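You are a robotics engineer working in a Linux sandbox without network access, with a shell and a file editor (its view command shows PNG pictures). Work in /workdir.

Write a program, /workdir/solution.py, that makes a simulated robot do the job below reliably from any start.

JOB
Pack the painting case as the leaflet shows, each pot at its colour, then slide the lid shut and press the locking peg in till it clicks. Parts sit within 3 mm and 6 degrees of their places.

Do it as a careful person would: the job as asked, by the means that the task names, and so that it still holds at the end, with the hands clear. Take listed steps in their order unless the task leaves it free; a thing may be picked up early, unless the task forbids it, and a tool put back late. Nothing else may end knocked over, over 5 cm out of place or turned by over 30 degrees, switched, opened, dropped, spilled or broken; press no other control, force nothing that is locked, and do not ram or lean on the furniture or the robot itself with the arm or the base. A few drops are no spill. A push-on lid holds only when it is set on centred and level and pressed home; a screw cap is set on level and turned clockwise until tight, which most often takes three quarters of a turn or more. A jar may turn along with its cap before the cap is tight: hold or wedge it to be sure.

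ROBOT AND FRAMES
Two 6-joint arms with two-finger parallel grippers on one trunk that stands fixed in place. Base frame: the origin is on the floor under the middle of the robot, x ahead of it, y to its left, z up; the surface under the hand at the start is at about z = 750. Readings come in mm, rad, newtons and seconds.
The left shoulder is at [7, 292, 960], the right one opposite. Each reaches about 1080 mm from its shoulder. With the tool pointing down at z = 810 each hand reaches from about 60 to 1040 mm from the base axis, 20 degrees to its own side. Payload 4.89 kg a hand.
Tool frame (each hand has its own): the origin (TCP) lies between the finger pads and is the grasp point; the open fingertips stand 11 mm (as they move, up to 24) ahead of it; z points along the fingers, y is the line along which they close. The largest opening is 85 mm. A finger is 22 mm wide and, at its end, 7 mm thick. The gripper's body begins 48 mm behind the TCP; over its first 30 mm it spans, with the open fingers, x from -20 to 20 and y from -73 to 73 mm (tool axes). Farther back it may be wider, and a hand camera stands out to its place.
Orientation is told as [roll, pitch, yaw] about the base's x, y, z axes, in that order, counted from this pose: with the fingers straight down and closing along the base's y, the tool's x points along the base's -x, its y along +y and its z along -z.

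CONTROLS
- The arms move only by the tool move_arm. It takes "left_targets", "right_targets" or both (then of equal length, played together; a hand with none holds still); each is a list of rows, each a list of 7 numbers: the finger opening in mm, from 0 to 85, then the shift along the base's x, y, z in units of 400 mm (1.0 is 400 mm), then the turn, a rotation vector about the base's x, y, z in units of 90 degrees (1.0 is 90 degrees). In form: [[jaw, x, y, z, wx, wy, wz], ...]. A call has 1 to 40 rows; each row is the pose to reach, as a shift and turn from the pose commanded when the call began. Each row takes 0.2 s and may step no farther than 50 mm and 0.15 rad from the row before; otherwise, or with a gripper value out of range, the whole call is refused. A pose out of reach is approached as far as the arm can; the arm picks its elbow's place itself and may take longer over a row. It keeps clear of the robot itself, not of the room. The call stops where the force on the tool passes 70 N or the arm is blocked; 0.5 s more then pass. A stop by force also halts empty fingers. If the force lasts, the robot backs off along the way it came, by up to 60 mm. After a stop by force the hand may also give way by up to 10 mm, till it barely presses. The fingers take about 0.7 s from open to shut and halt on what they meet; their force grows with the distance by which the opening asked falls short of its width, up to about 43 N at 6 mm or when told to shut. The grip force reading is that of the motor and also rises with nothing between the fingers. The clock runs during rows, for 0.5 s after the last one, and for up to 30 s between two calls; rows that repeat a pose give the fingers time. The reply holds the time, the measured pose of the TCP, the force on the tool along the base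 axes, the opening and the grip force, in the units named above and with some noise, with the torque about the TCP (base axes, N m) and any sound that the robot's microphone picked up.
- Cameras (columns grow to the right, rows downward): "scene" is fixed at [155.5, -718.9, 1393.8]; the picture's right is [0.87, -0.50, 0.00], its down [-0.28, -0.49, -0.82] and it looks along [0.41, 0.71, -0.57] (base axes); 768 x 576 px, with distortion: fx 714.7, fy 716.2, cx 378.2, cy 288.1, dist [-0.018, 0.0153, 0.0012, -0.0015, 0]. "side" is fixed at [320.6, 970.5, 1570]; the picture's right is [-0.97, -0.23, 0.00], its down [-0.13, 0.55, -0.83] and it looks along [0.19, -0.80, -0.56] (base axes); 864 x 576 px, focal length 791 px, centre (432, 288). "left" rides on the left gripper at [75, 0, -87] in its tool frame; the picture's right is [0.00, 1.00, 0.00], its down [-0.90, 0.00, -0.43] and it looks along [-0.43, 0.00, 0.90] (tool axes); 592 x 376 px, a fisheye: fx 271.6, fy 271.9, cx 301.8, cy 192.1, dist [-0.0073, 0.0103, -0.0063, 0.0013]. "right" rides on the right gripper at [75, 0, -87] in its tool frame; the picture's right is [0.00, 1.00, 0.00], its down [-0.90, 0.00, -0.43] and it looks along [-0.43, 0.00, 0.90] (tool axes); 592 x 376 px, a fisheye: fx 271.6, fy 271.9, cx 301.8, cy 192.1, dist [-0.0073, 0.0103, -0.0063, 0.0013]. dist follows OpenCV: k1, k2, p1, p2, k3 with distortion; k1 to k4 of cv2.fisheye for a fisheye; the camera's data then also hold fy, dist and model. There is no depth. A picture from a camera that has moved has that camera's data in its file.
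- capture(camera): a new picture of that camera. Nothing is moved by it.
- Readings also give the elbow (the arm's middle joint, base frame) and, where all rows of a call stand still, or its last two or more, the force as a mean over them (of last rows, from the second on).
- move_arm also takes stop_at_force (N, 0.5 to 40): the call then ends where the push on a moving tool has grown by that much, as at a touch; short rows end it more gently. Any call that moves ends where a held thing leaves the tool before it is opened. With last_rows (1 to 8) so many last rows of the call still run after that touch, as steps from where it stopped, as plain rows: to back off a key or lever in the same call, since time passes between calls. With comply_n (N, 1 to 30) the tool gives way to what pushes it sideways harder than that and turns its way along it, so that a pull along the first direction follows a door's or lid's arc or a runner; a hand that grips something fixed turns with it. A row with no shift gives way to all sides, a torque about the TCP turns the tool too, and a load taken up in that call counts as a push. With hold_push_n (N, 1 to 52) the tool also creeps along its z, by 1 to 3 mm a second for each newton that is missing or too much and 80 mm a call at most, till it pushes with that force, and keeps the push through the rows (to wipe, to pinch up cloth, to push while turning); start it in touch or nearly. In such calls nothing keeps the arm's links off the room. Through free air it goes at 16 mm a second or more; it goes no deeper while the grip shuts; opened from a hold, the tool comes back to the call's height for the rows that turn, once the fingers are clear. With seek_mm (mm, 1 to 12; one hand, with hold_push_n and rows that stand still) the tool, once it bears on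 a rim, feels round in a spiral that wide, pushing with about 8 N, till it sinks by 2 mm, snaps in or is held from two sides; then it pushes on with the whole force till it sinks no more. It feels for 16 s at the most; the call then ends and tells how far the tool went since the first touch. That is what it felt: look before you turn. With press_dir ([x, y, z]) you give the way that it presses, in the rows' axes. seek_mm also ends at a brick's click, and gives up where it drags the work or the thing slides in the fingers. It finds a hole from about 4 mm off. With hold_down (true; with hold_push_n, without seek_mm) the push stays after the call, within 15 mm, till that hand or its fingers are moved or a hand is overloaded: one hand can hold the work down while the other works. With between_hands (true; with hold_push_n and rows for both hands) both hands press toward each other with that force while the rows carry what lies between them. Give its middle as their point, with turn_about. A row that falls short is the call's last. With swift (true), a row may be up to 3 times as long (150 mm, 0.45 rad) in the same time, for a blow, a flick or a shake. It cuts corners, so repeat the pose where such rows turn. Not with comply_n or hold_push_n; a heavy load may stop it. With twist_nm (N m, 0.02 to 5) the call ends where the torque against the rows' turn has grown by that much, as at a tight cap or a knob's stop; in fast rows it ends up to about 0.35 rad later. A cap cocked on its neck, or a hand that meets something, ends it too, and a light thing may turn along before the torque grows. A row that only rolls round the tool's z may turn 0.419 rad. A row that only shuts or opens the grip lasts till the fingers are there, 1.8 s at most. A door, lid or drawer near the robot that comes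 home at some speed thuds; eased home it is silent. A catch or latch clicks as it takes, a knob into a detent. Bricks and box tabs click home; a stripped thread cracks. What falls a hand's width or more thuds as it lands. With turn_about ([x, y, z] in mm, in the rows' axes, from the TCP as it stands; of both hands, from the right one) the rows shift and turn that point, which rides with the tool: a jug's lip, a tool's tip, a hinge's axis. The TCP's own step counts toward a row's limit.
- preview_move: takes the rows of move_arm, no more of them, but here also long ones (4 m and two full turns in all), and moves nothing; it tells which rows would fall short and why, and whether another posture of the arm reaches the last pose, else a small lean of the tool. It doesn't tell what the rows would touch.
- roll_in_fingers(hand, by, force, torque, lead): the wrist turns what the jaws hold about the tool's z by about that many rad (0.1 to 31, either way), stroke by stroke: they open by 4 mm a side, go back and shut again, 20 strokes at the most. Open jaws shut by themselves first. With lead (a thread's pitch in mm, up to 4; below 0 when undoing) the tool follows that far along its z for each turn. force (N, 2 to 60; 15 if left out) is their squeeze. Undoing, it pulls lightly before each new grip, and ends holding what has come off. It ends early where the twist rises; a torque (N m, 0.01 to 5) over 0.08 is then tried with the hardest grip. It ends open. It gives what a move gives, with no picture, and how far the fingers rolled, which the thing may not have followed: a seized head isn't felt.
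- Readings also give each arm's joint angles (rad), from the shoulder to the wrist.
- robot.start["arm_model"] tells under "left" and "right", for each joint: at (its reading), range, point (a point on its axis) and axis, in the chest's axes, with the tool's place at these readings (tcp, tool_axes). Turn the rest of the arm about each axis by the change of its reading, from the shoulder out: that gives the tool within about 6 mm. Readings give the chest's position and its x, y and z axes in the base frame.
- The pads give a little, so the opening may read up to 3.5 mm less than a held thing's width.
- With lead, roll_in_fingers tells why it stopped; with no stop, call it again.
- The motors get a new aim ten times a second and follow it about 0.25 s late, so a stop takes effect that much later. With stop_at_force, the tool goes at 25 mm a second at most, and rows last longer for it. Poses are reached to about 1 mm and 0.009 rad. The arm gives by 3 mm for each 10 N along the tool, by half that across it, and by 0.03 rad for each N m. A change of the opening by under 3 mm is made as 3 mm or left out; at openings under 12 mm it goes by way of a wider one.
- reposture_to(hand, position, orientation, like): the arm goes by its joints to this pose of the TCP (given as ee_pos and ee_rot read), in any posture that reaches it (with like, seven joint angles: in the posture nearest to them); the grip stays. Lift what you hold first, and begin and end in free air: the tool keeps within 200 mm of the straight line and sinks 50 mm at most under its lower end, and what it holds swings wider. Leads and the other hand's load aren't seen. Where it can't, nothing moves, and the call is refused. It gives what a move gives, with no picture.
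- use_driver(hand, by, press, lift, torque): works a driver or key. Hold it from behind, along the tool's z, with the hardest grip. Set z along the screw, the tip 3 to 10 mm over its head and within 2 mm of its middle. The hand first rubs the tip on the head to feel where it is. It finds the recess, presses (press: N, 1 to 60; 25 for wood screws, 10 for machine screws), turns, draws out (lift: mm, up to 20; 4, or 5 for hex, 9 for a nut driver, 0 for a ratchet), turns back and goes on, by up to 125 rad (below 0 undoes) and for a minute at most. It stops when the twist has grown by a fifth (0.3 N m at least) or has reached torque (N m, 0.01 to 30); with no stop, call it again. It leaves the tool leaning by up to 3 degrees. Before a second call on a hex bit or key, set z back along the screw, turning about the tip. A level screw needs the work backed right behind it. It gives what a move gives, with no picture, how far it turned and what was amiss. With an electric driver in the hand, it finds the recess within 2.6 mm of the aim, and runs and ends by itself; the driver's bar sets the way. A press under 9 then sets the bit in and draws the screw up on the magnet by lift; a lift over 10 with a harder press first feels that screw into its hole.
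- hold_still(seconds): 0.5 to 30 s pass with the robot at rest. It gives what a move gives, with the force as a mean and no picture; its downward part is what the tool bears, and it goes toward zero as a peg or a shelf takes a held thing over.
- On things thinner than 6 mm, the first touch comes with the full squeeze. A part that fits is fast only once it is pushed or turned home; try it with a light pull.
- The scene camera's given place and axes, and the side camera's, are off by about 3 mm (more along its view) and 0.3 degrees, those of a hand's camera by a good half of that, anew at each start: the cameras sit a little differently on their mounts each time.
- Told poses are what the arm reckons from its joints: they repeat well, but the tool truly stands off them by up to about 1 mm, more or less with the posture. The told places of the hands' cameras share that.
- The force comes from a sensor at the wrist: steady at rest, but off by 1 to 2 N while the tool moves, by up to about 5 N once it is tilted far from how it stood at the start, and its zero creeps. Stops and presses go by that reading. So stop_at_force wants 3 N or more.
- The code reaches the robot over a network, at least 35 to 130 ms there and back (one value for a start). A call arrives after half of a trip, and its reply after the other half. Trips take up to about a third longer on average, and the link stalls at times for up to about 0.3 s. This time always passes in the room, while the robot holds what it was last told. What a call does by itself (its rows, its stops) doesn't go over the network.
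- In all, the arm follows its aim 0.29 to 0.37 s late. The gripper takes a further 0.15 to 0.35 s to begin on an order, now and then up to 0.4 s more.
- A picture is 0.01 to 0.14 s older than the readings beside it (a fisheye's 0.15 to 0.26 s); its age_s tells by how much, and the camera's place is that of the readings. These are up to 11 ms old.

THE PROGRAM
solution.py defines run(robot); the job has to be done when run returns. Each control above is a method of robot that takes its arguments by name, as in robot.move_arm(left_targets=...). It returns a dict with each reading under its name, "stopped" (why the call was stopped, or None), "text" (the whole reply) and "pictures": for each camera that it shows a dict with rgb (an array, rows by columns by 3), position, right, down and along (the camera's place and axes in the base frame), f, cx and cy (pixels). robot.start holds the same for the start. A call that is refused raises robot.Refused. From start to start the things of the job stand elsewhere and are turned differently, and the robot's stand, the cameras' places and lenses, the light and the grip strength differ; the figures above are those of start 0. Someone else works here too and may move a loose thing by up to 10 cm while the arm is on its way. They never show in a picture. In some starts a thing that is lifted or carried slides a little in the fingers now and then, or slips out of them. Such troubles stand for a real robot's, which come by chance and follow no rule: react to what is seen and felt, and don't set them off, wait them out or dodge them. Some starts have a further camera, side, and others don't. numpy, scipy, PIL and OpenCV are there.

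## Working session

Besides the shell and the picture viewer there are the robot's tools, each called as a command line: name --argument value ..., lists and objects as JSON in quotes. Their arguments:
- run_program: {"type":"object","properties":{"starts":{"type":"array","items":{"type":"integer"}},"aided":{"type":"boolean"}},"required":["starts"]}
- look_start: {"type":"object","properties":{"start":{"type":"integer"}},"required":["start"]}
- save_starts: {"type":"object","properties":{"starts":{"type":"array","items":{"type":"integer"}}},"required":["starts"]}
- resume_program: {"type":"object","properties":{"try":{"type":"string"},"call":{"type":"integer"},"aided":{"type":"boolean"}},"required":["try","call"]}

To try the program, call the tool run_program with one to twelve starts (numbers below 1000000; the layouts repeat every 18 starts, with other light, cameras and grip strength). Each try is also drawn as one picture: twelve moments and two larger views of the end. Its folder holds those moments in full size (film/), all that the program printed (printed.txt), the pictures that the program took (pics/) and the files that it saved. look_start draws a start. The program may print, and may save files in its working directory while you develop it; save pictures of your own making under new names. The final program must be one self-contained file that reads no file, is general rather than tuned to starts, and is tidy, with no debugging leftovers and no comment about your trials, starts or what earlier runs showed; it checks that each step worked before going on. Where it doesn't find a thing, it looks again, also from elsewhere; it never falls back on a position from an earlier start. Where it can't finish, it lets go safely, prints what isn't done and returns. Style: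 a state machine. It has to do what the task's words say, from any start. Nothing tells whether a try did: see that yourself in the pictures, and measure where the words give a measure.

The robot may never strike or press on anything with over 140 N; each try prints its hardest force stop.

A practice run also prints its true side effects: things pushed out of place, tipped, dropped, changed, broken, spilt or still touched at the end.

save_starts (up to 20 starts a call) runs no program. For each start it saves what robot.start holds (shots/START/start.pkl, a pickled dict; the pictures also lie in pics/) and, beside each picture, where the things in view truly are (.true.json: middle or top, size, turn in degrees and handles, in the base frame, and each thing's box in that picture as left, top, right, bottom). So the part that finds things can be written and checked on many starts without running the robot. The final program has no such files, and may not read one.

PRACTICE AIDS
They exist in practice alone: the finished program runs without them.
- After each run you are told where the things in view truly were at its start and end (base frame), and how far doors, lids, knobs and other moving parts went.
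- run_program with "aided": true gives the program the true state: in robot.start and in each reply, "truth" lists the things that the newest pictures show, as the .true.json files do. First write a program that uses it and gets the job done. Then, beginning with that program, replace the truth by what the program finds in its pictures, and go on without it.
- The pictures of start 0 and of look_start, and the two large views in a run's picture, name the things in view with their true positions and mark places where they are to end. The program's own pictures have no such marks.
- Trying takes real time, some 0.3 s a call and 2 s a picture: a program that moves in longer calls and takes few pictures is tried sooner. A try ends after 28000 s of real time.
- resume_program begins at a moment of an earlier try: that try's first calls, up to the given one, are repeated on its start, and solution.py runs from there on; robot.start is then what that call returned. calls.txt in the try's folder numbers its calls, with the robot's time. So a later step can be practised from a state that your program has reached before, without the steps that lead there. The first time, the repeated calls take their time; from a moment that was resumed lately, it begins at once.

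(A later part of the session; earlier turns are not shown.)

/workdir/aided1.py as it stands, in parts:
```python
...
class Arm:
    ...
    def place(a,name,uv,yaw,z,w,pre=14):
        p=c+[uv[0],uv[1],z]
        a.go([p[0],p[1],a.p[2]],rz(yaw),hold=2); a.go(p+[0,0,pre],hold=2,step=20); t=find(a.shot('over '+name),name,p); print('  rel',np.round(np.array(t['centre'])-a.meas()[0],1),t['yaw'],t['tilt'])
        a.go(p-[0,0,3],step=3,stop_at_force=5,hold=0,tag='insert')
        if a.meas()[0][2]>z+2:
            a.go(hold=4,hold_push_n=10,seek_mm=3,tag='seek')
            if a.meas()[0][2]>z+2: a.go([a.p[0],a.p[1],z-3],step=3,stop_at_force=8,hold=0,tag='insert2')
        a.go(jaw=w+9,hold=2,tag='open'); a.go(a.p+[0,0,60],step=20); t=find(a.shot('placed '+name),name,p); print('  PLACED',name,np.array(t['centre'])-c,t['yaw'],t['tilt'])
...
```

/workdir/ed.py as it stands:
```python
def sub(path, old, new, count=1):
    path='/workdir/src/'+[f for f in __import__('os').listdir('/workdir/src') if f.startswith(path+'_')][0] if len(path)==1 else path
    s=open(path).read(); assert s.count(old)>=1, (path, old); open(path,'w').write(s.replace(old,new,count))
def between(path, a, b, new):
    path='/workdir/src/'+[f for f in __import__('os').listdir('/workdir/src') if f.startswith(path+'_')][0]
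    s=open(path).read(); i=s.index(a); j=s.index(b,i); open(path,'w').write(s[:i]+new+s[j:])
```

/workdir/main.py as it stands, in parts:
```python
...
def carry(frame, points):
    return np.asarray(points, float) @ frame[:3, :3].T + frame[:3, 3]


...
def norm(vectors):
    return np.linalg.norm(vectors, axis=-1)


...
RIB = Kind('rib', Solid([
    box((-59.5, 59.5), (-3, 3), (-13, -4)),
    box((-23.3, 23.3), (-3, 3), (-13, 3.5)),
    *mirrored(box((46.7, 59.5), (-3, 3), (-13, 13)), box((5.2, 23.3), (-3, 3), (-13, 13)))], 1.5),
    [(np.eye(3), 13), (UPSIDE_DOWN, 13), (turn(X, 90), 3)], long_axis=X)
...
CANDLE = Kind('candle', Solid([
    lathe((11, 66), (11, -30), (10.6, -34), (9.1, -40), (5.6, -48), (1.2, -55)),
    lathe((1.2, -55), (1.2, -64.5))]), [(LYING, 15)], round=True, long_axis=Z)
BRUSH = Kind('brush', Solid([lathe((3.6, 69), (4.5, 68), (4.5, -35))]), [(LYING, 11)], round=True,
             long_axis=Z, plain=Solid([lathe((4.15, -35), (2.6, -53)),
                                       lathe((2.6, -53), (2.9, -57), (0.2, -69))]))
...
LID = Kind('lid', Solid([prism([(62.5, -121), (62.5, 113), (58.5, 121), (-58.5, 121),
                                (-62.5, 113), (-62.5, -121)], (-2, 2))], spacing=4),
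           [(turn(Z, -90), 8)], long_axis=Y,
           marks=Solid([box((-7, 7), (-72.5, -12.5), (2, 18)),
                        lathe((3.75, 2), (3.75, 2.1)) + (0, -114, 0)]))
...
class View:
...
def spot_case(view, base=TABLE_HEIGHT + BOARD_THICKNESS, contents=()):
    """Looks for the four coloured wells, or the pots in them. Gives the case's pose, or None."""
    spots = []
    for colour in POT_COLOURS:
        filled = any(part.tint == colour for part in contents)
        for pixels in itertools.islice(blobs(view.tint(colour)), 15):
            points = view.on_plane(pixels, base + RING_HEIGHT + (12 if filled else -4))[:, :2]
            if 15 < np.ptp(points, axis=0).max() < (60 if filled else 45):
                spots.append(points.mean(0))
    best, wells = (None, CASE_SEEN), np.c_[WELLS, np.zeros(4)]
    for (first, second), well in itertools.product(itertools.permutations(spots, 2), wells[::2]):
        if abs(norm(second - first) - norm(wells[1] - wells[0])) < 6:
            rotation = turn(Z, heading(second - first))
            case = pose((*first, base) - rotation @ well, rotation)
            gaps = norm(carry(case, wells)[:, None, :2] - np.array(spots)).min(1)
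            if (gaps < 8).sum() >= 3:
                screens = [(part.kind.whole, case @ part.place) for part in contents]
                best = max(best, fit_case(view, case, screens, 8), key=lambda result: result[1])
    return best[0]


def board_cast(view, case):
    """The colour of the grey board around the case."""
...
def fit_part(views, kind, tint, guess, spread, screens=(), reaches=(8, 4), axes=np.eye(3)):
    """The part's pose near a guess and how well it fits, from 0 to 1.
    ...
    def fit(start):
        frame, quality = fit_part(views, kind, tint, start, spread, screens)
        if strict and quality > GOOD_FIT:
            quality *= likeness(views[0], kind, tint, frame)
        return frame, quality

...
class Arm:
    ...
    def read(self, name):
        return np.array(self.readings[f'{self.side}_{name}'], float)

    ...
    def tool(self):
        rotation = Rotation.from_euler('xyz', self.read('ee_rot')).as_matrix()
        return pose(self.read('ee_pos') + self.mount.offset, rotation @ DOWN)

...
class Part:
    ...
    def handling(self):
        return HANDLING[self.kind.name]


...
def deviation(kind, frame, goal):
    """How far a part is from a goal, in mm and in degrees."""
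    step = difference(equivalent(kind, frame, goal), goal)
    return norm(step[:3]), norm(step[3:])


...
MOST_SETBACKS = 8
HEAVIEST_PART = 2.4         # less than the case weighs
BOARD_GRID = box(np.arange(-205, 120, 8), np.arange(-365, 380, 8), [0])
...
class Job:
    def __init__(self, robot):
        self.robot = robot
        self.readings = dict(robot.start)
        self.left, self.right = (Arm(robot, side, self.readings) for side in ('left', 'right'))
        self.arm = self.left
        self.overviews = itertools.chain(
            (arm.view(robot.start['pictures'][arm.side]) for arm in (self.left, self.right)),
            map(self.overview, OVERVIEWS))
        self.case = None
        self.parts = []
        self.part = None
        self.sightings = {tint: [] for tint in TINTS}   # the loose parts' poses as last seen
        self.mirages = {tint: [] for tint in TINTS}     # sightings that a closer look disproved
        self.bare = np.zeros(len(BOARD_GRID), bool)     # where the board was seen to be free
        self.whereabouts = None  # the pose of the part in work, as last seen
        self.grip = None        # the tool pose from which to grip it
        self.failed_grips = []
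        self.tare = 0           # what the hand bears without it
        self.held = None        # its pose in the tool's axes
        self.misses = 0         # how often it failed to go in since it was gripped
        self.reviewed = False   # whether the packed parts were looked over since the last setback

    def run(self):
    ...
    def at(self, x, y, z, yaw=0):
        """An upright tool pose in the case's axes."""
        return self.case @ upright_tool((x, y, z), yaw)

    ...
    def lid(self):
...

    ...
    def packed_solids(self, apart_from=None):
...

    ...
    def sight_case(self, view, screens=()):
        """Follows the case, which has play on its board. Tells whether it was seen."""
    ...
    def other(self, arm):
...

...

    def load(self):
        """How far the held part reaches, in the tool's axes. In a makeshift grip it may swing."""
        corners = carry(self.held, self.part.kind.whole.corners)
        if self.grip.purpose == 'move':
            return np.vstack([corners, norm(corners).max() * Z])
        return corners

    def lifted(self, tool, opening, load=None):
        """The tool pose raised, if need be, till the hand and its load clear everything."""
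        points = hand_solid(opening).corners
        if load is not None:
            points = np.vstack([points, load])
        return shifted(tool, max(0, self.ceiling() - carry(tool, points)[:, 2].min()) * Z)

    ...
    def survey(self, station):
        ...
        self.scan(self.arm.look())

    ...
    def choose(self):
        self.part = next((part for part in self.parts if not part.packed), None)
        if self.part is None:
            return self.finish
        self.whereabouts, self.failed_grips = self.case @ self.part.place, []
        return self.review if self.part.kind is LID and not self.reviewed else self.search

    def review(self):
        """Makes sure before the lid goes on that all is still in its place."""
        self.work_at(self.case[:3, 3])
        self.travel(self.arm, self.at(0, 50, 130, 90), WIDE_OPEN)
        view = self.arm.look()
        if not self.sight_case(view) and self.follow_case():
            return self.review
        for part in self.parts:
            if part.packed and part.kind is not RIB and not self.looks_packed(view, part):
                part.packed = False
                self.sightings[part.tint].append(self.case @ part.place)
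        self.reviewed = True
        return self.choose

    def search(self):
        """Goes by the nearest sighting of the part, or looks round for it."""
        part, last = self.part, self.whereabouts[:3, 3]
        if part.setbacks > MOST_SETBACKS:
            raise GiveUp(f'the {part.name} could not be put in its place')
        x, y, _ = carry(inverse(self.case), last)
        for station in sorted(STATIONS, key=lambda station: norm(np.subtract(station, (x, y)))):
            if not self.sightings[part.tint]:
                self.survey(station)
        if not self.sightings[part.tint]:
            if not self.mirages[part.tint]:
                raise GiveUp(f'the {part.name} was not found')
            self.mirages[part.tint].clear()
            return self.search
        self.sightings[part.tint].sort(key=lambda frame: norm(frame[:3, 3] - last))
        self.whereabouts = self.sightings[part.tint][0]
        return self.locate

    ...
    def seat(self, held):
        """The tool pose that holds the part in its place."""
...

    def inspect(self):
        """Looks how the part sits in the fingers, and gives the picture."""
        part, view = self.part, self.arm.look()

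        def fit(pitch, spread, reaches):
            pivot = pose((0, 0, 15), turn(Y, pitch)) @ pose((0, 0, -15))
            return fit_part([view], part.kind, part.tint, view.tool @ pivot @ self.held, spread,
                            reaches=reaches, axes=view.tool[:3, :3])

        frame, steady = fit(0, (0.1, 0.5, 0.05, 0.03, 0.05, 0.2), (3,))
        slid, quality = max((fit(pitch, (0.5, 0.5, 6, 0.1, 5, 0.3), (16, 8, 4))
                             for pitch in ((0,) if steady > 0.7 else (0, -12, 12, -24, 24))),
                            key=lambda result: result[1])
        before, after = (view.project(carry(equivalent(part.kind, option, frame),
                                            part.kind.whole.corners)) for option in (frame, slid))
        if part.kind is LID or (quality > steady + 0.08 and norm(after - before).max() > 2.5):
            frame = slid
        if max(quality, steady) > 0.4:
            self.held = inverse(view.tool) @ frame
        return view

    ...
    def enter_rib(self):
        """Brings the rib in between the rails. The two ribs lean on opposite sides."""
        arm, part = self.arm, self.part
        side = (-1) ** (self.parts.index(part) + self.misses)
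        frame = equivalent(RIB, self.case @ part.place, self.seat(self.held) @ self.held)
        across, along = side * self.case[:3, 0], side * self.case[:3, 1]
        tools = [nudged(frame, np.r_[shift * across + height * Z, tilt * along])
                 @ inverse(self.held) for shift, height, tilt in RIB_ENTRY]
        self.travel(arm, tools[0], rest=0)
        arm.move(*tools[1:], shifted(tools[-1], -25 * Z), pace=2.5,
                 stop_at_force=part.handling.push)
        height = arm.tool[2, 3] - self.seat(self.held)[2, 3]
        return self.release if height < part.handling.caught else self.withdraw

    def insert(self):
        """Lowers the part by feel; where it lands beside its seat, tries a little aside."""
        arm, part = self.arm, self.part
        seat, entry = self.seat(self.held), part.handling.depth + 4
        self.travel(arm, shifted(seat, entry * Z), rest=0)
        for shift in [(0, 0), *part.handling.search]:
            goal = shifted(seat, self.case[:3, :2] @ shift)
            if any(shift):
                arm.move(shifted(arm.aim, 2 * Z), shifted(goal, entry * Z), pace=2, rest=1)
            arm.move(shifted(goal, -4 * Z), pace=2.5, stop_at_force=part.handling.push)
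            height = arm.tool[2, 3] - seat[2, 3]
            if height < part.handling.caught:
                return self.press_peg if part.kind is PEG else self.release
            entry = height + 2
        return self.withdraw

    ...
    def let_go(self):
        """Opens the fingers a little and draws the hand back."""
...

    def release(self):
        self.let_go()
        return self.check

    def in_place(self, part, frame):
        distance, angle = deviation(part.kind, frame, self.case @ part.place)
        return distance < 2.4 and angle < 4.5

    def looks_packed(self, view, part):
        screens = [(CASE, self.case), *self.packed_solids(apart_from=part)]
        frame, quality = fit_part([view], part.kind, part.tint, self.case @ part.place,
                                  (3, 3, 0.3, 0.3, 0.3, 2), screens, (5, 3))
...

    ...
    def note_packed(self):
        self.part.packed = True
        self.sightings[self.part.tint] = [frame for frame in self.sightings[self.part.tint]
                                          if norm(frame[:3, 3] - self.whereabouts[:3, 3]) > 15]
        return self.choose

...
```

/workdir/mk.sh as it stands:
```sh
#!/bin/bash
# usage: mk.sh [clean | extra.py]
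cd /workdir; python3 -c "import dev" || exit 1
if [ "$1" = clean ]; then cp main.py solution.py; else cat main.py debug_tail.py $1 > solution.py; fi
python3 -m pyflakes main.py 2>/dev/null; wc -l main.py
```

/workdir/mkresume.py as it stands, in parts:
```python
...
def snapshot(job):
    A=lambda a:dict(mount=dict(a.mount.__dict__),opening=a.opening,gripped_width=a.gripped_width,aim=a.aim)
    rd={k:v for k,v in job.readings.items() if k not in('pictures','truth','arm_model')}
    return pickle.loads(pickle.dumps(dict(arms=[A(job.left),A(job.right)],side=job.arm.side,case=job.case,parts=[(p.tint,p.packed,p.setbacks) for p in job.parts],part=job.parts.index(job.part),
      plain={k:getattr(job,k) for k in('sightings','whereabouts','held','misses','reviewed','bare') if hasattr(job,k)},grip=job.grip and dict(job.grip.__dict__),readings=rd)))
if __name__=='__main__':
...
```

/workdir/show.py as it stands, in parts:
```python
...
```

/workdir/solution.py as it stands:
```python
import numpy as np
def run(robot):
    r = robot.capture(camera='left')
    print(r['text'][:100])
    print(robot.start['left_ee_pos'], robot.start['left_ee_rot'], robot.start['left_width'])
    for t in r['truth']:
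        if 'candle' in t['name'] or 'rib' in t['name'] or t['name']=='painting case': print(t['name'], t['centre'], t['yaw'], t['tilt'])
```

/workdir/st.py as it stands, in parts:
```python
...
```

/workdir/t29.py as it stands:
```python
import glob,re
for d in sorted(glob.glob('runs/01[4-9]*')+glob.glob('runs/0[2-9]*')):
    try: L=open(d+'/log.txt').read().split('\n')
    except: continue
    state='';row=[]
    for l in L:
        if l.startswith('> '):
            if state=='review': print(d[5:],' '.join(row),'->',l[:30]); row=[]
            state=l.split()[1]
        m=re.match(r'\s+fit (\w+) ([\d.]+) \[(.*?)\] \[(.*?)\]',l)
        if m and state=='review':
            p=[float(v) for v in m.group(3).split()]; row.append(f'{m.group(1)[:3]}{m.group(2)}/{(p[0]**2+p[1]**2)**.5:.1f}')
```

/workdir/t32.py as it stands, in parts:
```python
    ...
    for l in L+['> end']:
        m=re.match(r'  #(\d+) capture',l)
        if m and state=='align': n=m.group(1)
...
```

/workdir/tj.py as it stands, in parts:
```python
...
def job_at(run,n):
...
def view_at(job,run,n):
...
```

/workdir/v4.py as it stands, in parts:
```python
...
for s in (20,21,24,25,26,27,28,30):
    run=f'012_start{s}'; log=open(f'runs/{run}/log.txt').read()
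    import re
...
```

```bash
cd /workdir && cat > e.py <<'E'
from ed import *
# carry clearance
between('i','    def load(self):','    def lifted(self','''    def load(self):
        """Where the held part may reach, in the tool's axes: it may slide, or even swing down."""
        corners = carry(self.held, self.part.kind.whole.corners) + SLIDE * Z
        if self.grip.purpose == 'move':
            return np.vstack([corners, norm(corners).max() * Z])
        return corners

''')
sub('i','''HEAVIEST_PART = 2.4 ''','''SLIDE = 6                   # by how much a part may sink in the fingers on its way
SEATED = 2.5                # a part that stops higher than this above its seat is in doubt
HEAVIEST_PART = 2.4 ''')
# in-hand fit
sub('i','''                            key=lambda result: result[1])
        before, after''','''                            key=lambda result: result[1])
        if quality < 0.62:
            slid, quality = max((slid, quality), fit(0, (4, 0.5, 6, 0.1, 5, 0.3), (16, 8, 4)),
                                key=lambda result: result[1])
        before, after''')
# doubtful seat
between('i','    def release(self):','    def in_place(self','''    def release(self):
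        """Lets go. A part that has stopped short of its seat is then measured from two sides."""
        part, height = self.part, self.height_above_seat()
        self.let_go()
        if part.kind is LID or height < SEATED:
            return self.check
        part.setbacks += 1
        self.sightings[part.tint].insert(0, self.whereabouts)
        return self.search

''')
sub('i','''        height = arm.tool[2, 3] - self.seat(self.held)[2, 3]
        return self.release if height < part.handling.caught else self.withdraw
''','''        return self.release if self.height_above_seat() < part.handling.caught else self.withdraw
''')
sub('i','''            height = arm.tool[2, 3] - seat[2, 3]
            if height < part''','''            height = self.height_above_seat()
            if height < part''')
sub('i','''    def inspect(self):''','''    def height_above_seat(self):
        return self.arm.tool[2, 3] - self.seat(self.held)[2, 3]

    def inspect(self):''')
# twins
sub('i','''        """Goes by the nearest sighting of the part, or looks round for it."""
        part, last = self.part, self.whereabouts[:3, 3]
''','''        """Looks round till all loose parts of this sort are sighted, and goes by the nearest."""
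        part, last = self.part, self.whereabouts[:3, 3]
        count = sum(other.tint == part.tint and not other.packed for other in self.parts)
''')
sub('i','''            if not self.sightings[part.tint]:
                self.survey(station)''','''            if len(self.sightings[part.tint]) < count:
                self.survey(station)''')
# review
sub('i',"        self.reviewed = False   # whether the packed parts were looked over since the last setback\n","        self.review_due = False  # whether the packed parts are to be looked over\n")
sub('i','return self.review if self.part.kind is LID and not self.reviewed else self.search','return self.review if self.review_due and not self.lid.packed else self.search')
sub('i','''        """Makes sure before the lid goes on that all is still in its place."""''','''        """Makes sure that all is still in its place: after trouble, and before the lid goes on."""''')
between('i','        for part in self.parts:\n            if part.packed and part.kind is not RIB','    def search(self)','''        packed = [part for part in self.parts if part.packed]
        covered = any(part.kind is CANDLE for part in packed)
        for part in packed:
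            if not (part.kind is RIB and covered or self.looks_packed(view, part)):
                part.packed = False
                self.sightings[part.tint].append(self.case @ part.place)
        self.review_due = False
        return self.choose

''')
sub('i','        self.reviewed = False\n','        self.review_due = True\n')
sub('i','''        self.part.packed = True
''','''        self.part.packed = True
        self.review_due |= self.part.kind is BRUSH
''')
E
python3 e.py && sed -i "s/'misses','reviewed','bare'/'misses','review_due','bare'/" mkresume.py && ./mk.sh && awk 'length>100' main.py; cat > t33.py <<'E'
from tj import *
import re
run=sys.argv[1]; L=open(f'runs/{run}/log.txt').read().split('\n'); ns=[];state=''
for l in L:
    if l.startswith('> '): state=l
    m=re.match(r'  #(\d+) capture',l)
    if m and (state.startswith('> check') and 'pot' in state or state.startswith('> review')): ns.append(int(m.group(1)))
job=job_at(run,ns[-2]); out=[]
for n in ns[-3:]:
    v=view_at(job,run,n)
    for p in job.parts: p.packed=job.parts.index(p)<(9 if n==ns[-1] else 6)
    job.sight_case(v)
    for p in job.parts[:2]:
        f,q=M.fit_part([v],p.kind,p.tint,job.case@p.place,(3,3,.3,.3,.3,2),[(M.CASE,job.case),*job.packed_solids(apart_from=p)],(5,3))
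        out.append('%.2f/%.1f'%(q,M.deviation(p.kind,f,job.case@p.place)[0]))
    out.append('|')
print(run,*out)
E
for r in 033_start80 030_start67 030_start68 030_start69 030_start70 033_start84 031_start74; do timeout 100 python3 t33.py $r 2>&1 | tail -1; done
```

```text
1836 main.py
033_start80 0.00/0.0 0.87/0.6 | 0.00/0.0 0.87/0.6 | 0.00/0.0 0.85/0.7 |
030_start67 0.00/0.0 0.82/0.7 | 0.00/0.0 0.79/0.6 | 0.01/3.5 0.01/2.6 |
030_start68 0.00/0.0 0.83/1.1 | 0.00/0.0 0.83/0.2 | 0.76/0.8 0.59/3.2 |
030_start69 0.00/0.0 0.00/0.0 | 0.00/0.0 0.84/0.4 | 0.66/1.3 0.39/2.3 |
030_start70 0.00/0.0 0.84/0.3 | 0.00/0.0 0.84/0.4 | 0.71/5.6 0.60/2.6 |
033_start84 0.00/0.0 0.77/0.4 | 0.49/5.6 0.55/1.6 | 0.73/5.4 0.58/3.0 |
031_start74 0.00/0.0 0.83/0.5 | 0.00/0.0 0.78/0.7 | 0.67/5.3 0.78/0.4 |
```

```bash
cd /workdir && cat > e.py <<'E'
from ed import *
sub('i','self.at(0, 50, 130, 90)','self.at(0, 30, 140, 90)')
E
python3 e.py; cat > rev.py <<'E'

def _prepare(job):
    note = job.note_packed
    def w():
        job.review_due = job.parts.index(job.part) in (1, 3, 5, 6, 8); return note()
    job.note_packed = w
E
./mk.sh rev.py
```

```text
1836 main.py
```

run_program --starts '[81,82,83,85]'

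```text
start 81: the program ran to its end; ended at 381 s after 213 calls; force stops 0; side effects: none; picture: runs/035_start81/film.png
truly, at the start (base frame, mm): notched rib middle [680.0, 175.0, 772.0], turned -90.0 degrees; notched rib middle [680.0, 225.0, 772.0], turned -90.0 degrees; blank candle middle [497.0, 229.0, 778.0], turned 0.0 degrees; blank candle middle [549.0, 229.0, 778.0], turned 0.0 degrees; kit brush middle [736.0, -264.0, 777.0], turned -180.0 degrees; red paint pot middle [578.0, -362.0, 774.0], turned 25.0 degrees; green paint pot middle [690.0, -178.0, 774.0], turned 25.0 degrees; blue paint pot middle [665.0, -275.0, 774.0], turned -90.0 degrees; yellow paint pot middle [636.0, -198.0, 774.0], turned -153.0 degrees; sliding lid middle [520.0, -33.0, 777.0], turned -90.0 degrees; locking peg middle [456.0, -219.0, 775.0], turned -69.0 degrees; painting case middle [665.0, -19.0, 783.0], turned -90.0 degrees; case kit board middle [620.0, -15.0, 764.0], turned -90.0 degrees; tea towel middle [871.0, 600.0, 753.0], its own corners [[985.0, 767.0, 751.0], [981.0, 766.0, 753.0], [982.0, 759.0, 754.0], [982.0, 754.0, 756.0]], 26% lying open; case leaflet middle [923.0, -65.0, 883.0], turned -86.0 degrees
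truly, at the end (base frame, mm): notched rib middle [665.0, -84.0, 777.0], turned -90.0 degrees; notched rib middle [665.0, -18.0, 777.0], turned -90.0 degrees; blank candle middle [631.0, -54.0, 784.0], turned -180.0 degrees; blank candle middle [700.0, -55.0, 784.0], turned 0.0 degrees; kit brush middle [665.0, -52.0, 785.0], turned 180.0 degrees; red paint pot middle [689.0, 80.0, 779.0], turned 26.0 degrees; green paint pot middle [689.0, 46.0, 779.0], turned 25.0 degrees; blue paint pot middle [641.0, 80.0, 779.0], turned -90.0 degrees; yellow paint pot middle [641.0, 45.0, 779.0], turned -152.0 degrees; sliding lid middle [664.0, -20.0, 808.0], turned -90.0 degrees; locking peg middle [665.0, -133.0, 802.0], turned -70.0 degrees; painting case middle [665.0, -16.0, 783.0], turned -90.0 degrees; case kit board middle [620.0, -13.0, 764.0], turned -90.0 degrees; tea towel middle [871.0, 600.0, 753.0], its own corners [[985.0, 767.0, 751.0], [981.0, 766.0, 753.0], [982.0, 759.0, 754.0], [982.0, 754.0, 756.0]], 26% lying open
213 The case is packed, shut and locked.
calls 213 cpu 18

start 82: the program ran to its end; ended at 375 s after 213 calls; force stops 0; side effects: none; picture: runs/035_start82/film.png
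truly, at the start (base frame, mm): notched rib middle [580.0, 125.0, 772.0], turned -90.0 degrees; notched rib middle [580.0, 175.0, 772.0], turned -90.0 degrees; blank candle middle [397.0, 179.0, 778.0], turned 0.0 degrees; blank candle middle [449.0, 179.0, 778.0], turned 0.0 degrees; kit brush middle [636.0, -314.0, 777.0], turned -180.0 degrees; red paint pot middle [492.0, -302.0, 774.0], turned -77.0 degrees; green paint pot middle [558.0, -274.0, 774.0], turned 88.0 degrees; blue paint pot middle [555.0, -369.0, 774.0], turned 92.0 degrees; yellow paint pot middle [500.0, -255.0, 774.0], turned -90.0 degrees; sliding lid middle [420.0, -83.0, 777.0], turned -90.0 degrees; locking peg middle [352.0, -265.0, 775.0], turned -161.0 degrees; painting case middle [565.0, -69.0, 783.0], turned -90.0 degrees; case kit board middle [520.0, -65.0, 764.0], turned -90.0 degrees; case leaflet middle [813.0, -95.0, 883.0], turned -86.0 degrees
truly, at the end (base frame, mm): notched rib middle [564.0, -135.0, 777.0], turned -90.0 degrees; notched rib middle [565.0, -68.0, 777.0], turned -90.0 degrees; blank candle middle [530.0, -105.0, 784.0], turned 180.0 degrees; blank candle middle [600.0, -105.0, 784.0], turned 0.0 degrees; kit brush middle [565.0, -103.0, 785.0], turned 180.0 degrees; red paint pot middle [589.0, 29.0, 779.0], turned -78.0 degrees; green paint pot middle [589.0, -5.0, 779.0], turned 88.0 degrees; blue paint pot middle [541.0, 29.0, 779.0], turned 92.0 degrees; yellow paint pot middle [541.0, -5.0, 779.0], turned -90.0 degrees; sliding lid middle [564.0, -70.0, 808.0], turned -90.0 degrees; locking peg middle [565.0, -184.0, 802.0], turned -165.0 degrees; painting case middle [565.0, -67.0, 783.0], turned -90.0 degrees; case kit board middle [520.0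, -63.0, 764.0], turned -90.0 degrees; tea towel middle [771.0, 550.0, 753.0], its own corners [[885.0, 717.0, 751.0], [881.0, 715.0, 753.0], [882.0, 709.0, 754.0], [882.0, 704.0, 756.0]], 26% lying open
213 The case is packed, shut and locked.
calls 213 cpu 17

start 83: the program ran to its end; ended at 380 s after 213 calls; force stops 0; side effects: none; picture: runs/035_start83/film.png
truly, at the start (base frame, mm): notched rib middle [630.0, 175.0, 772.0], turned -90.0 degrees; notched rib middle [630.0, 225.0, 772.0], turned -90.0 degrees; blank candle middle [447.0, 229.0, 778.0], turned 0.0 degrees; blank candle middle [499.0, 229.0, 778.0], turned 0.0 degrees; kit brush middle [686.0, -264.0, 777.0], turned -180.0 degrees; red paint pot middle [505.0, -364.0, 774.0], turned -30.0 degrees; green paint pot middle [599.0, -219.0, 774.0], turned -166.0 degrees; blue paint pot middle [612.0, -334.0, 774.0], turned -105.0 degrees; yellow paint pot middle [497.0, -207.0, 774.0], turned 145.0 degrees; sliding lid middle [470.0, -33.0, 777.0], turned -90.0 degrees; locking peg middle [479.0, -253.0, 775.0], turned 8.0 degrees; painting case middle [615.0, -19.0, 783.0], turned -90.0 degrees; case kit board middle [570.0, -15.0, 764.0], turned -90.0 degrees; case leaflet middle [889.0, -85.0, 883.0], turned -81.0 degrees; lantern hood middle [870.0, 200.0, 1435.0], turned -90.0 degrees
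truly, at the end (base frame, mm): notched rib middle [614.0, -86.0, 777.0], turned -90.0 degrees; notched rib middle [614.0, -19.0, 777.0], turned -90.0 degrees; blank candle middle [580.0, -56.0, 784.0], turned 180.0 degrees; blank candle middle [649.0, -55.0, 784.0], turned 0.0 degrees; kit brush middle [614.0, -54.0, 785.0], turned 180.0 degrees; red paint pot middle [639.0, 79.0, 779.0], turned -31.0 degrees; green paint pot middle [638.0, 44.0, 779.0], turned -166.0 degrees; blue paint pot middle [590.0, 79.0, 779.0], turned -105.0 degrees; yellow paint pot middle [590.0, 44.0, 779.0], turned 145.0 degrees; sliding lid middle [614.0, -21.0, 808.0], turned -90.0 degrees; locking peg middle [614.0, -134.0, 802.0], turned 8.0 degrees; painting case middle [614.0, -17.0, 783.0], turned -90.0 degrees; case kit board middle [570.0, -14.0, 764.0], turned -90.0 degrees; tea towel middle [821.0, 600.0, 753.0], its own corners [[935.0, 767.0, 751.0], [931.0, 765.0, 753.0], [932.0, 759.0, 754.0], [932.0, 754.0, 756.0]], 26% lying open
213 The case is packed, shut and locked.
calls 213 cpu 18

start 85: the program ran to its end; ended at 403 s after 223 calls; force stops 0; side effects: none; picture: runs/035_start85/film.png
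truly, at the start (base frame, mm): notched rib middle [580.0, 75.0, 772.0], turned -90.0 degrees; notched rib middle [580.0, 125.0, 772.0], turned -90.0 degrees; blank candle middle [397.0, 129.0, 778.0], turned 0.0 degrees; blank candle middle [449.0, 129.0, 778.0], turned 0.0 degrees; kit brush middle [636.0, -364.0, 777.0], turned -180.0 degrees; red paint pot middle [454.0, -360.0, 774.0], turned -144.0 degrees; green paint pot middle [578.0, -331.0, 774.0], turned 144.0 degrees; blue paint pot middle [531.0, -462.0, 774.0], turned -108.0 degrees; yellow paint pot middle [505.0, -333.0, 774.0], turned 171.0 degrees; sliding lid middle [420.0, -133.0, 777.0], turned -90.0 degrees; locking peg middle [414.0, -296.0, 775.0], turned 14.0 degrees; painting case middle [565.0, -119.0, 783.0], turned -90.0 degrees; case kit board middle [520.0, -115.0, 764.0], turned -90.0 degrees
truly, at the end (base frame, mm): notched rib middle [564.0, -184.0, 777.0], turned -90.0 degrees; notched rib middle [564.0, -117.0, 777.0], turned -90.0 degrees; blank candle middle [530.0, -154.0, 784.0], turned 180.0 degrees; blank candle middle [599.0, -154.0, 784.0], turned 0.0 degrees; kit brush middle [564.0, -152.0, 785.0], turned 180.0 degrees; red paint pot middle [587.0, -19.0, 779.0], turned -144.0 degrees; green paint pot middle [589.0, -53.0, 779.0], turned 144.0 degrees; blue paint pot middle [540.0, -19.0, 779.0], turned -113.0 degrees; yellow paint pot middle [540.0, -54.0, 779.0], turned 171.0 degrees; sliding lid middle [564.0, -119.0, 808.0], turned -90.0 degrees; locking peg middle [564.0, -232.0, 802.0], turned 14.0 degrees; painting case middle [564.0, -115.0, 783.0], turned -90.0 degrees; case kit board middle [520.0, -112.0, 764.0], turned -90.0 degrees; tea towel middle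 [771.0, 500.0, 753.0], its own corners [[886.0, 667.0, 751.0], [881.0, 665.0, 753.0], [882.0, 659.0, 754.0], [882.0, 654.0, 756.0]], 26% lying open
61 blue pot: it is not where it was last seen
223 The case is packed, shut and locked.
calls 223 cpu 22
```

```bash
cd /workdir && python3 t29.py | grep "^start8[1235]" | cut -c1-150; grep -c "> locate" runs/035_*/log.txt; python3 st.py 035
```

```text
runs/035_start81/log.txt:11
runs/035_start82/log.txt:11
runs/035_start83/log.txt:11
runs/035_start85/log.txt:12
035_start81 probes {}  ODD []
035_start82 probes {}  ODD []
035_start83 probes {}  ODD []
035_start85 probes {}  ODD []
```

```bash
cd /workdir && sed -i "s#runs/0\[2-9\]\*#runs/0[2-9]*#" t29.py && python3 t29.py | grep "035_\|start8[1235]" | cut -c1-150
```

```text
035_start81 bro0.86/0.5 bro0.91/0.1 -> > choose blue pot 
035_start81 bro0.83/0.8 bro0.92/0.2 blu0.71/0.2 red0.78/0.3 -> > choose yellow pot 
035_start81 bro0.86/0.5 bro0.92/0.2 blu0.74/0.5 red0.72/0.3 yel0.7/0.9 gre0.8/0.4 -> > choose candle 
035_start81 blu0.7/0.7 red0.78/0.4 yel0.66/0.5 gre0.79/0.5 whi0.93/0.7 -> > choose candle 
035_start81 blu0.76/0.6 red0.75/0.5 yel0.7/0.4 gre0.8/0.4 whi0.92/0.8 whi0.95/1.0 pur0.79/0.4 -> > choose lid 
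035_start82 bro0.78/0.2 bro0.89/0.8 -> > choose blue pot 
035_start82 bro0.79/0.1 bro0.89/0.7 blu0.69/0.5 red0.78/0.9 -> > choose yellow pot 
035_start82 bro0.82/0.1 bro0.88/0.7 blu0.72/0.6 red0.73/0.9 yel0.67/0.4 gre0.8/0.5 -> > choose candle 
035_start82 blu0.72/0.8 red0.78/0.8 yel0.66/0.6 gre0.79/0.3 whi0.92/1.2 -> > choose candle 
035_start82 blu0.71/0.2 red0.73/0.5 yel0.7/0.4 gre0.77/0.5 whi0.92/0.6 whi0.94/0.7 pur0.81/0.6 -> > choose lid 
035_start83 bro0.78/0.7 bro0.91/0.2 -> > choose blue pot 
035_start83 bro0.84/0.8 bro0.89/0.2 blu0.71/0.4 red0.79/0.5 -> > choose yellow pot 
035_start83 bro0.83/0.5 bro0.9/0.2 blu0.71/0.4 red0.77/0.4 yel0.7/0.9 gre0.77/0.9 -> > choose candle 
035_start83 blu0.71/0.5 red0.77/0.6 yel0.72/0.8 gre0.77/0.8 whi0.93/0.9 -> > choose candle 
035_start83 blu0.71/0.3 red0.71/0.3 yel0.71/0.9 gre0.79/0.5 whi0.92/0.6 whi0.94/1.0 pur0.83/0.3 -> > choose lid 
035_start85 bro0.82/0.4 bro0.9/0.4 -> > choose blue pot 
035_start85 bro0.8/0.5 bro0.87/0.6 blu0.72/0.1 red0.73/0.2 -> > choose yellow pot 
035_start85 bro0.82/0.9 bro0.89/0.5 blu0.71/0.3 red0.75/0.4 yel0.67/0.8 gre0.78/0.4 -> > choose candle 
035_start85 blu0.72/0.3 red0.76/0.4 yel0.67/0.5 gre0.78/0.4 whi0.93/0.4 -> > choose candle 
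035_start85 blu0.7/0.6 red0.72/0.8 yel0.66/0.3 gre0.78/0.1 whi0.91/0.5 whi0.92/0.5 pur0.83/0.4 -> > choose lid 
```

```bash
cd /workdir && cat mkresume.py | cut -c1-220; cat once.py
```

```text
"""mkresume.py RUN STATE [nth=-1] [part name] : adds the job's state at that moment to resume.py; prints the call to resume from"""
from show import *
import base64,zlib,json,os
def snapshot(job):
    A=lambda a:dict(mount=dict(a.mount.__dict__),opening=a.opening,gripped_width=a.gripped_width,aim=a.aim)
    rd={k:v for k,v in job.readings.items() if k not in('pictures','truth','arm_model')}
    return pickle.loads(pickle.dumps(dict(arms=[A(job.left),A(job.right)],side=job.arm.side,case=job.case,parts=[(p.tint,p.packed,p.setbacks) for p in job.parts],part=job.parts.index(job.part),
      plain={k:getattr(job,k) for k in('sightings','whereabouts','held','misses','review_due','bare') if hasattr(job,k)},grip=job.grip and dict(job.grip.__dict__),readings=rd)))
if __name__=='__main__':
    table=pickle.load(open('resume.pkl','rb')) if os.path.exists('resume.pkl') and '+' in sys.argv else []
    for spec in sys.argv[1:]:
        if spec=='+': continue
        run,state,*rest=spec.split(':'); part=rest[0] if rest else ''; nth=int(rest[1]) if len(rest)>1 else 0; snaps=[]
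        def hook(m,job):
            f=getattr(job,state)
            def w():
                if part in job.part.name:
                    snaps.append((len(job.robot.calls),snapshot(job)))
                    if len(snaps)>nth: raise End()
                return f()
            setattr(job,state,w)
        own_replay(run,None,hook); n,s=snaps[nth]; s['state']=state; table.append(s); print(run,'call',n)
    pickle.dump(table,open('resume.pkl','wb'))
    open('resume.py','w').write(f'''
def _prepare(job):
    import base64, zlib
    table = _pk.loads(zlib.decompress(base64.b64decode({base64.b64encode(zlib.compress(pickle.dumps(table)))!r})))
    now = job.robot.start
    s = min(table, key=lambda s: abs(s['readings']['clock'] - now['clock']) + sum(norm(np.subtract(s['readings'][k], now.get(k, s['readings'][k]))) for k in ('left_ee_pos', 'right_ee_pos')))
    job.readings.update(s['readings']); job.case = s['case']; job.parts = leaflet_steps([t for t, _, _ in s['parts'][2:6]]); job.part = job.parts[s['part']]
    for p, (t, packed, setbacks) in zip(job.parts, s['parts']): p.packed, p.setbacks = packed, setbacks
    for a, d in zip((job.left, job.right), s['arms']): a.mount.__dict__.update(d.pop('mount')); a.__dict__.update(d)
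    job.arm = getattr(job, s['side']); job.__dict__.update(s['plain']); job.grip = Grip(**s["grip"]) if s["grip"] and "opening" in s["grip"] else None; job.state_name = ''
    job.find_case = lambda: getattr(job, s['state'])
    if '_inject' in globals(): _inject(job)
''')

def _inject(job):
    choose = job.choose; part = job.part
    job.choose = lambda: None if part.packed else choose()
```

```bash
cd /workdir && ls && wc -l src/*.py main.py solution.py && cat mk.sh && cat mkresume.py | head -60
```

```text
a.png
aided1.py
aided2.py
b.png
b51.png
b55.png
cat_starts.py
collect.py
crop.py
debug_tail.py
dev.py
drop.py
drops.py
e.py
ed.py
fit0.py
fits.pkl
geo.py
inhand.pkl
leaf0.png
leaf1.png
leaf2.png
leaf3.png
lg.sh
lib0.py
lid.sh
m0.png
m1.png
m1.py
main.py
mk.sh
mkpeg.py
mkresume.py
mkset.py
mksets.sh
mont.py
mounts.pkl
o1.txt
o2.txt
once.py
pics
putback.py
replay.py
resume.pkl
resume.py
rev.py
runs
sets
shots
shove.py
show.py
solution.py
src
src_011
src_024
src_029
st.py
start0
surveys
t1.py
t10.py
t11.py
t12.py
t13.py
t14.py
t15.py
t16.py
t17.py
t18.py
t19.py
t2.py
t20.py
t21.py
t22.py
t23.py
t24.py
t25.py
t26.py
t27.py
t28.py
t29.py
t3.py
t30.py
t31.py
t32.py
t33.py
t4.py
t5.py
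t6.py
t7.py
t8.py
t9.py
tab.py
tab2.py
tj.py
v1.py
v2.py
v3.py
v4.py
   161 src/a_geometry.py
   104 src/b_kit.py
   177 src/c_view.py
   146 src/e_case.py
   164 src/f_parts.py
   114 src/g_arm.py
   227 src/h_grips.py
   743 src/i_job.py
  1836 main.py
  1925 solution.py
  5597 total
#!/bin/bash
# usage: mk.sh [clean | extra.py]
cd /workdir; python3 -c "import dev" || exit 1
if [ "$1" = clean ]; then cp main.py solution.py; else cat main.py debug_tail.py $1 > solution.py; fi
python3 -m pyflakes main.py 2>/dev/null; wc -l main.py
"""mkresume.py RUN STATE [nth=-1] [part name] : adds the job's state at that moment to resume.py; prints the call to resume from"""
from show import *
import base64,zlib,json,os
def snapshot(job):
    A=lambda a:dict(mount=dict(a.mount.__dict__),opening=a.opening,gripped_width=a.gripped_width,aim=a.aim)
    rd={k:v for k,v in job.readings.items() if k not in('pictures','truth','arm_model')}
    return pickle.loads(pickle.dumps(dict(arms=[A(job.left),A(job.right)],side=job.arm.side,case=job.case,parts=[(p.tint,p.packed,p.setbacks) for p in job.parts],part=job.parts.index(job.part),
      plain={k:getattr(job,k) for k in('sightings','whereabouts','held','misses','review_due','bare') if hasattr(job,k)},grip=job.grip and dict(job.grip.__dict__),readings=rd)))
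if __name__=='__main__':
    table=pickle.load(open('resume.pkl','rb')) if os.path.exists('resume.pkl') and '+' in sys.argv else []
    for spec in sys.argv[1:]:
        if spec=='+': continue
        run,state,*rest=spec.split(':'); part=rest[0] if rest else ''; nth=int(rest[1]) if len(rest)>1 else 0; snaps=[]
        def hook(m,job):
            f=getattr(job,state)
            def w():
                if part in job.part.name:
                    snaps.append((len(job.robot.calls),snapshot(job)))
                    if len(snaps)>nth: raise End()
                return f()
            setattr(job,state,w)
        own_replay(run,None,hook); n,s=snaps[nth]; s['state']=state; table.append(s); print(run,'call',n)
    pickle.dump(table,open('resume.pkl','wb'))
    open('resume.py','w').write(f'''
def _prepare(job):
    import base64, zlib
    table = _pk.loads(zlib.decompress(base64.b64decode({base64.b64encode(zlib.compress(pickle.dumps(table)))!r})))
    now = job.robot.start
    s = min(table, key=lambda s: abs(s['readings']['clock'] - now['clock']) + sum(norm(np.subtract(s['readings'][k], now.get(k, s['readings'][k]))) for k in ('left_ee_pos', 'right_ee_pos')))
    job.readings.update(s['readings']); job.case = s['case']; job.parts = leaflet_steps([t for t, _, _ in s['parts'][2:6]]); job.part = job.parts[s['part']]
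    for p, (t, packed, setbacks) in zip(job.parts, s['parts']): p.packed, p.setbacks = packed, setbacks
    for a, d in zip((job.left, job.right), s['arms']): a.mount.__dict__.update(d.pop('mount')); a.__dict__.update(d)
    job.arm = getattr(job, s['side']); job.__dict__.update(s['plain']); job.grip = Grip(**s["grip"]) if s["grip"] and "opening" in s["grip"] else None; job.state_name = ''
    job.find_case = lambda: getattr(job, s['state'])
    if '_inject' in globals(): _inject(job)
''')
```

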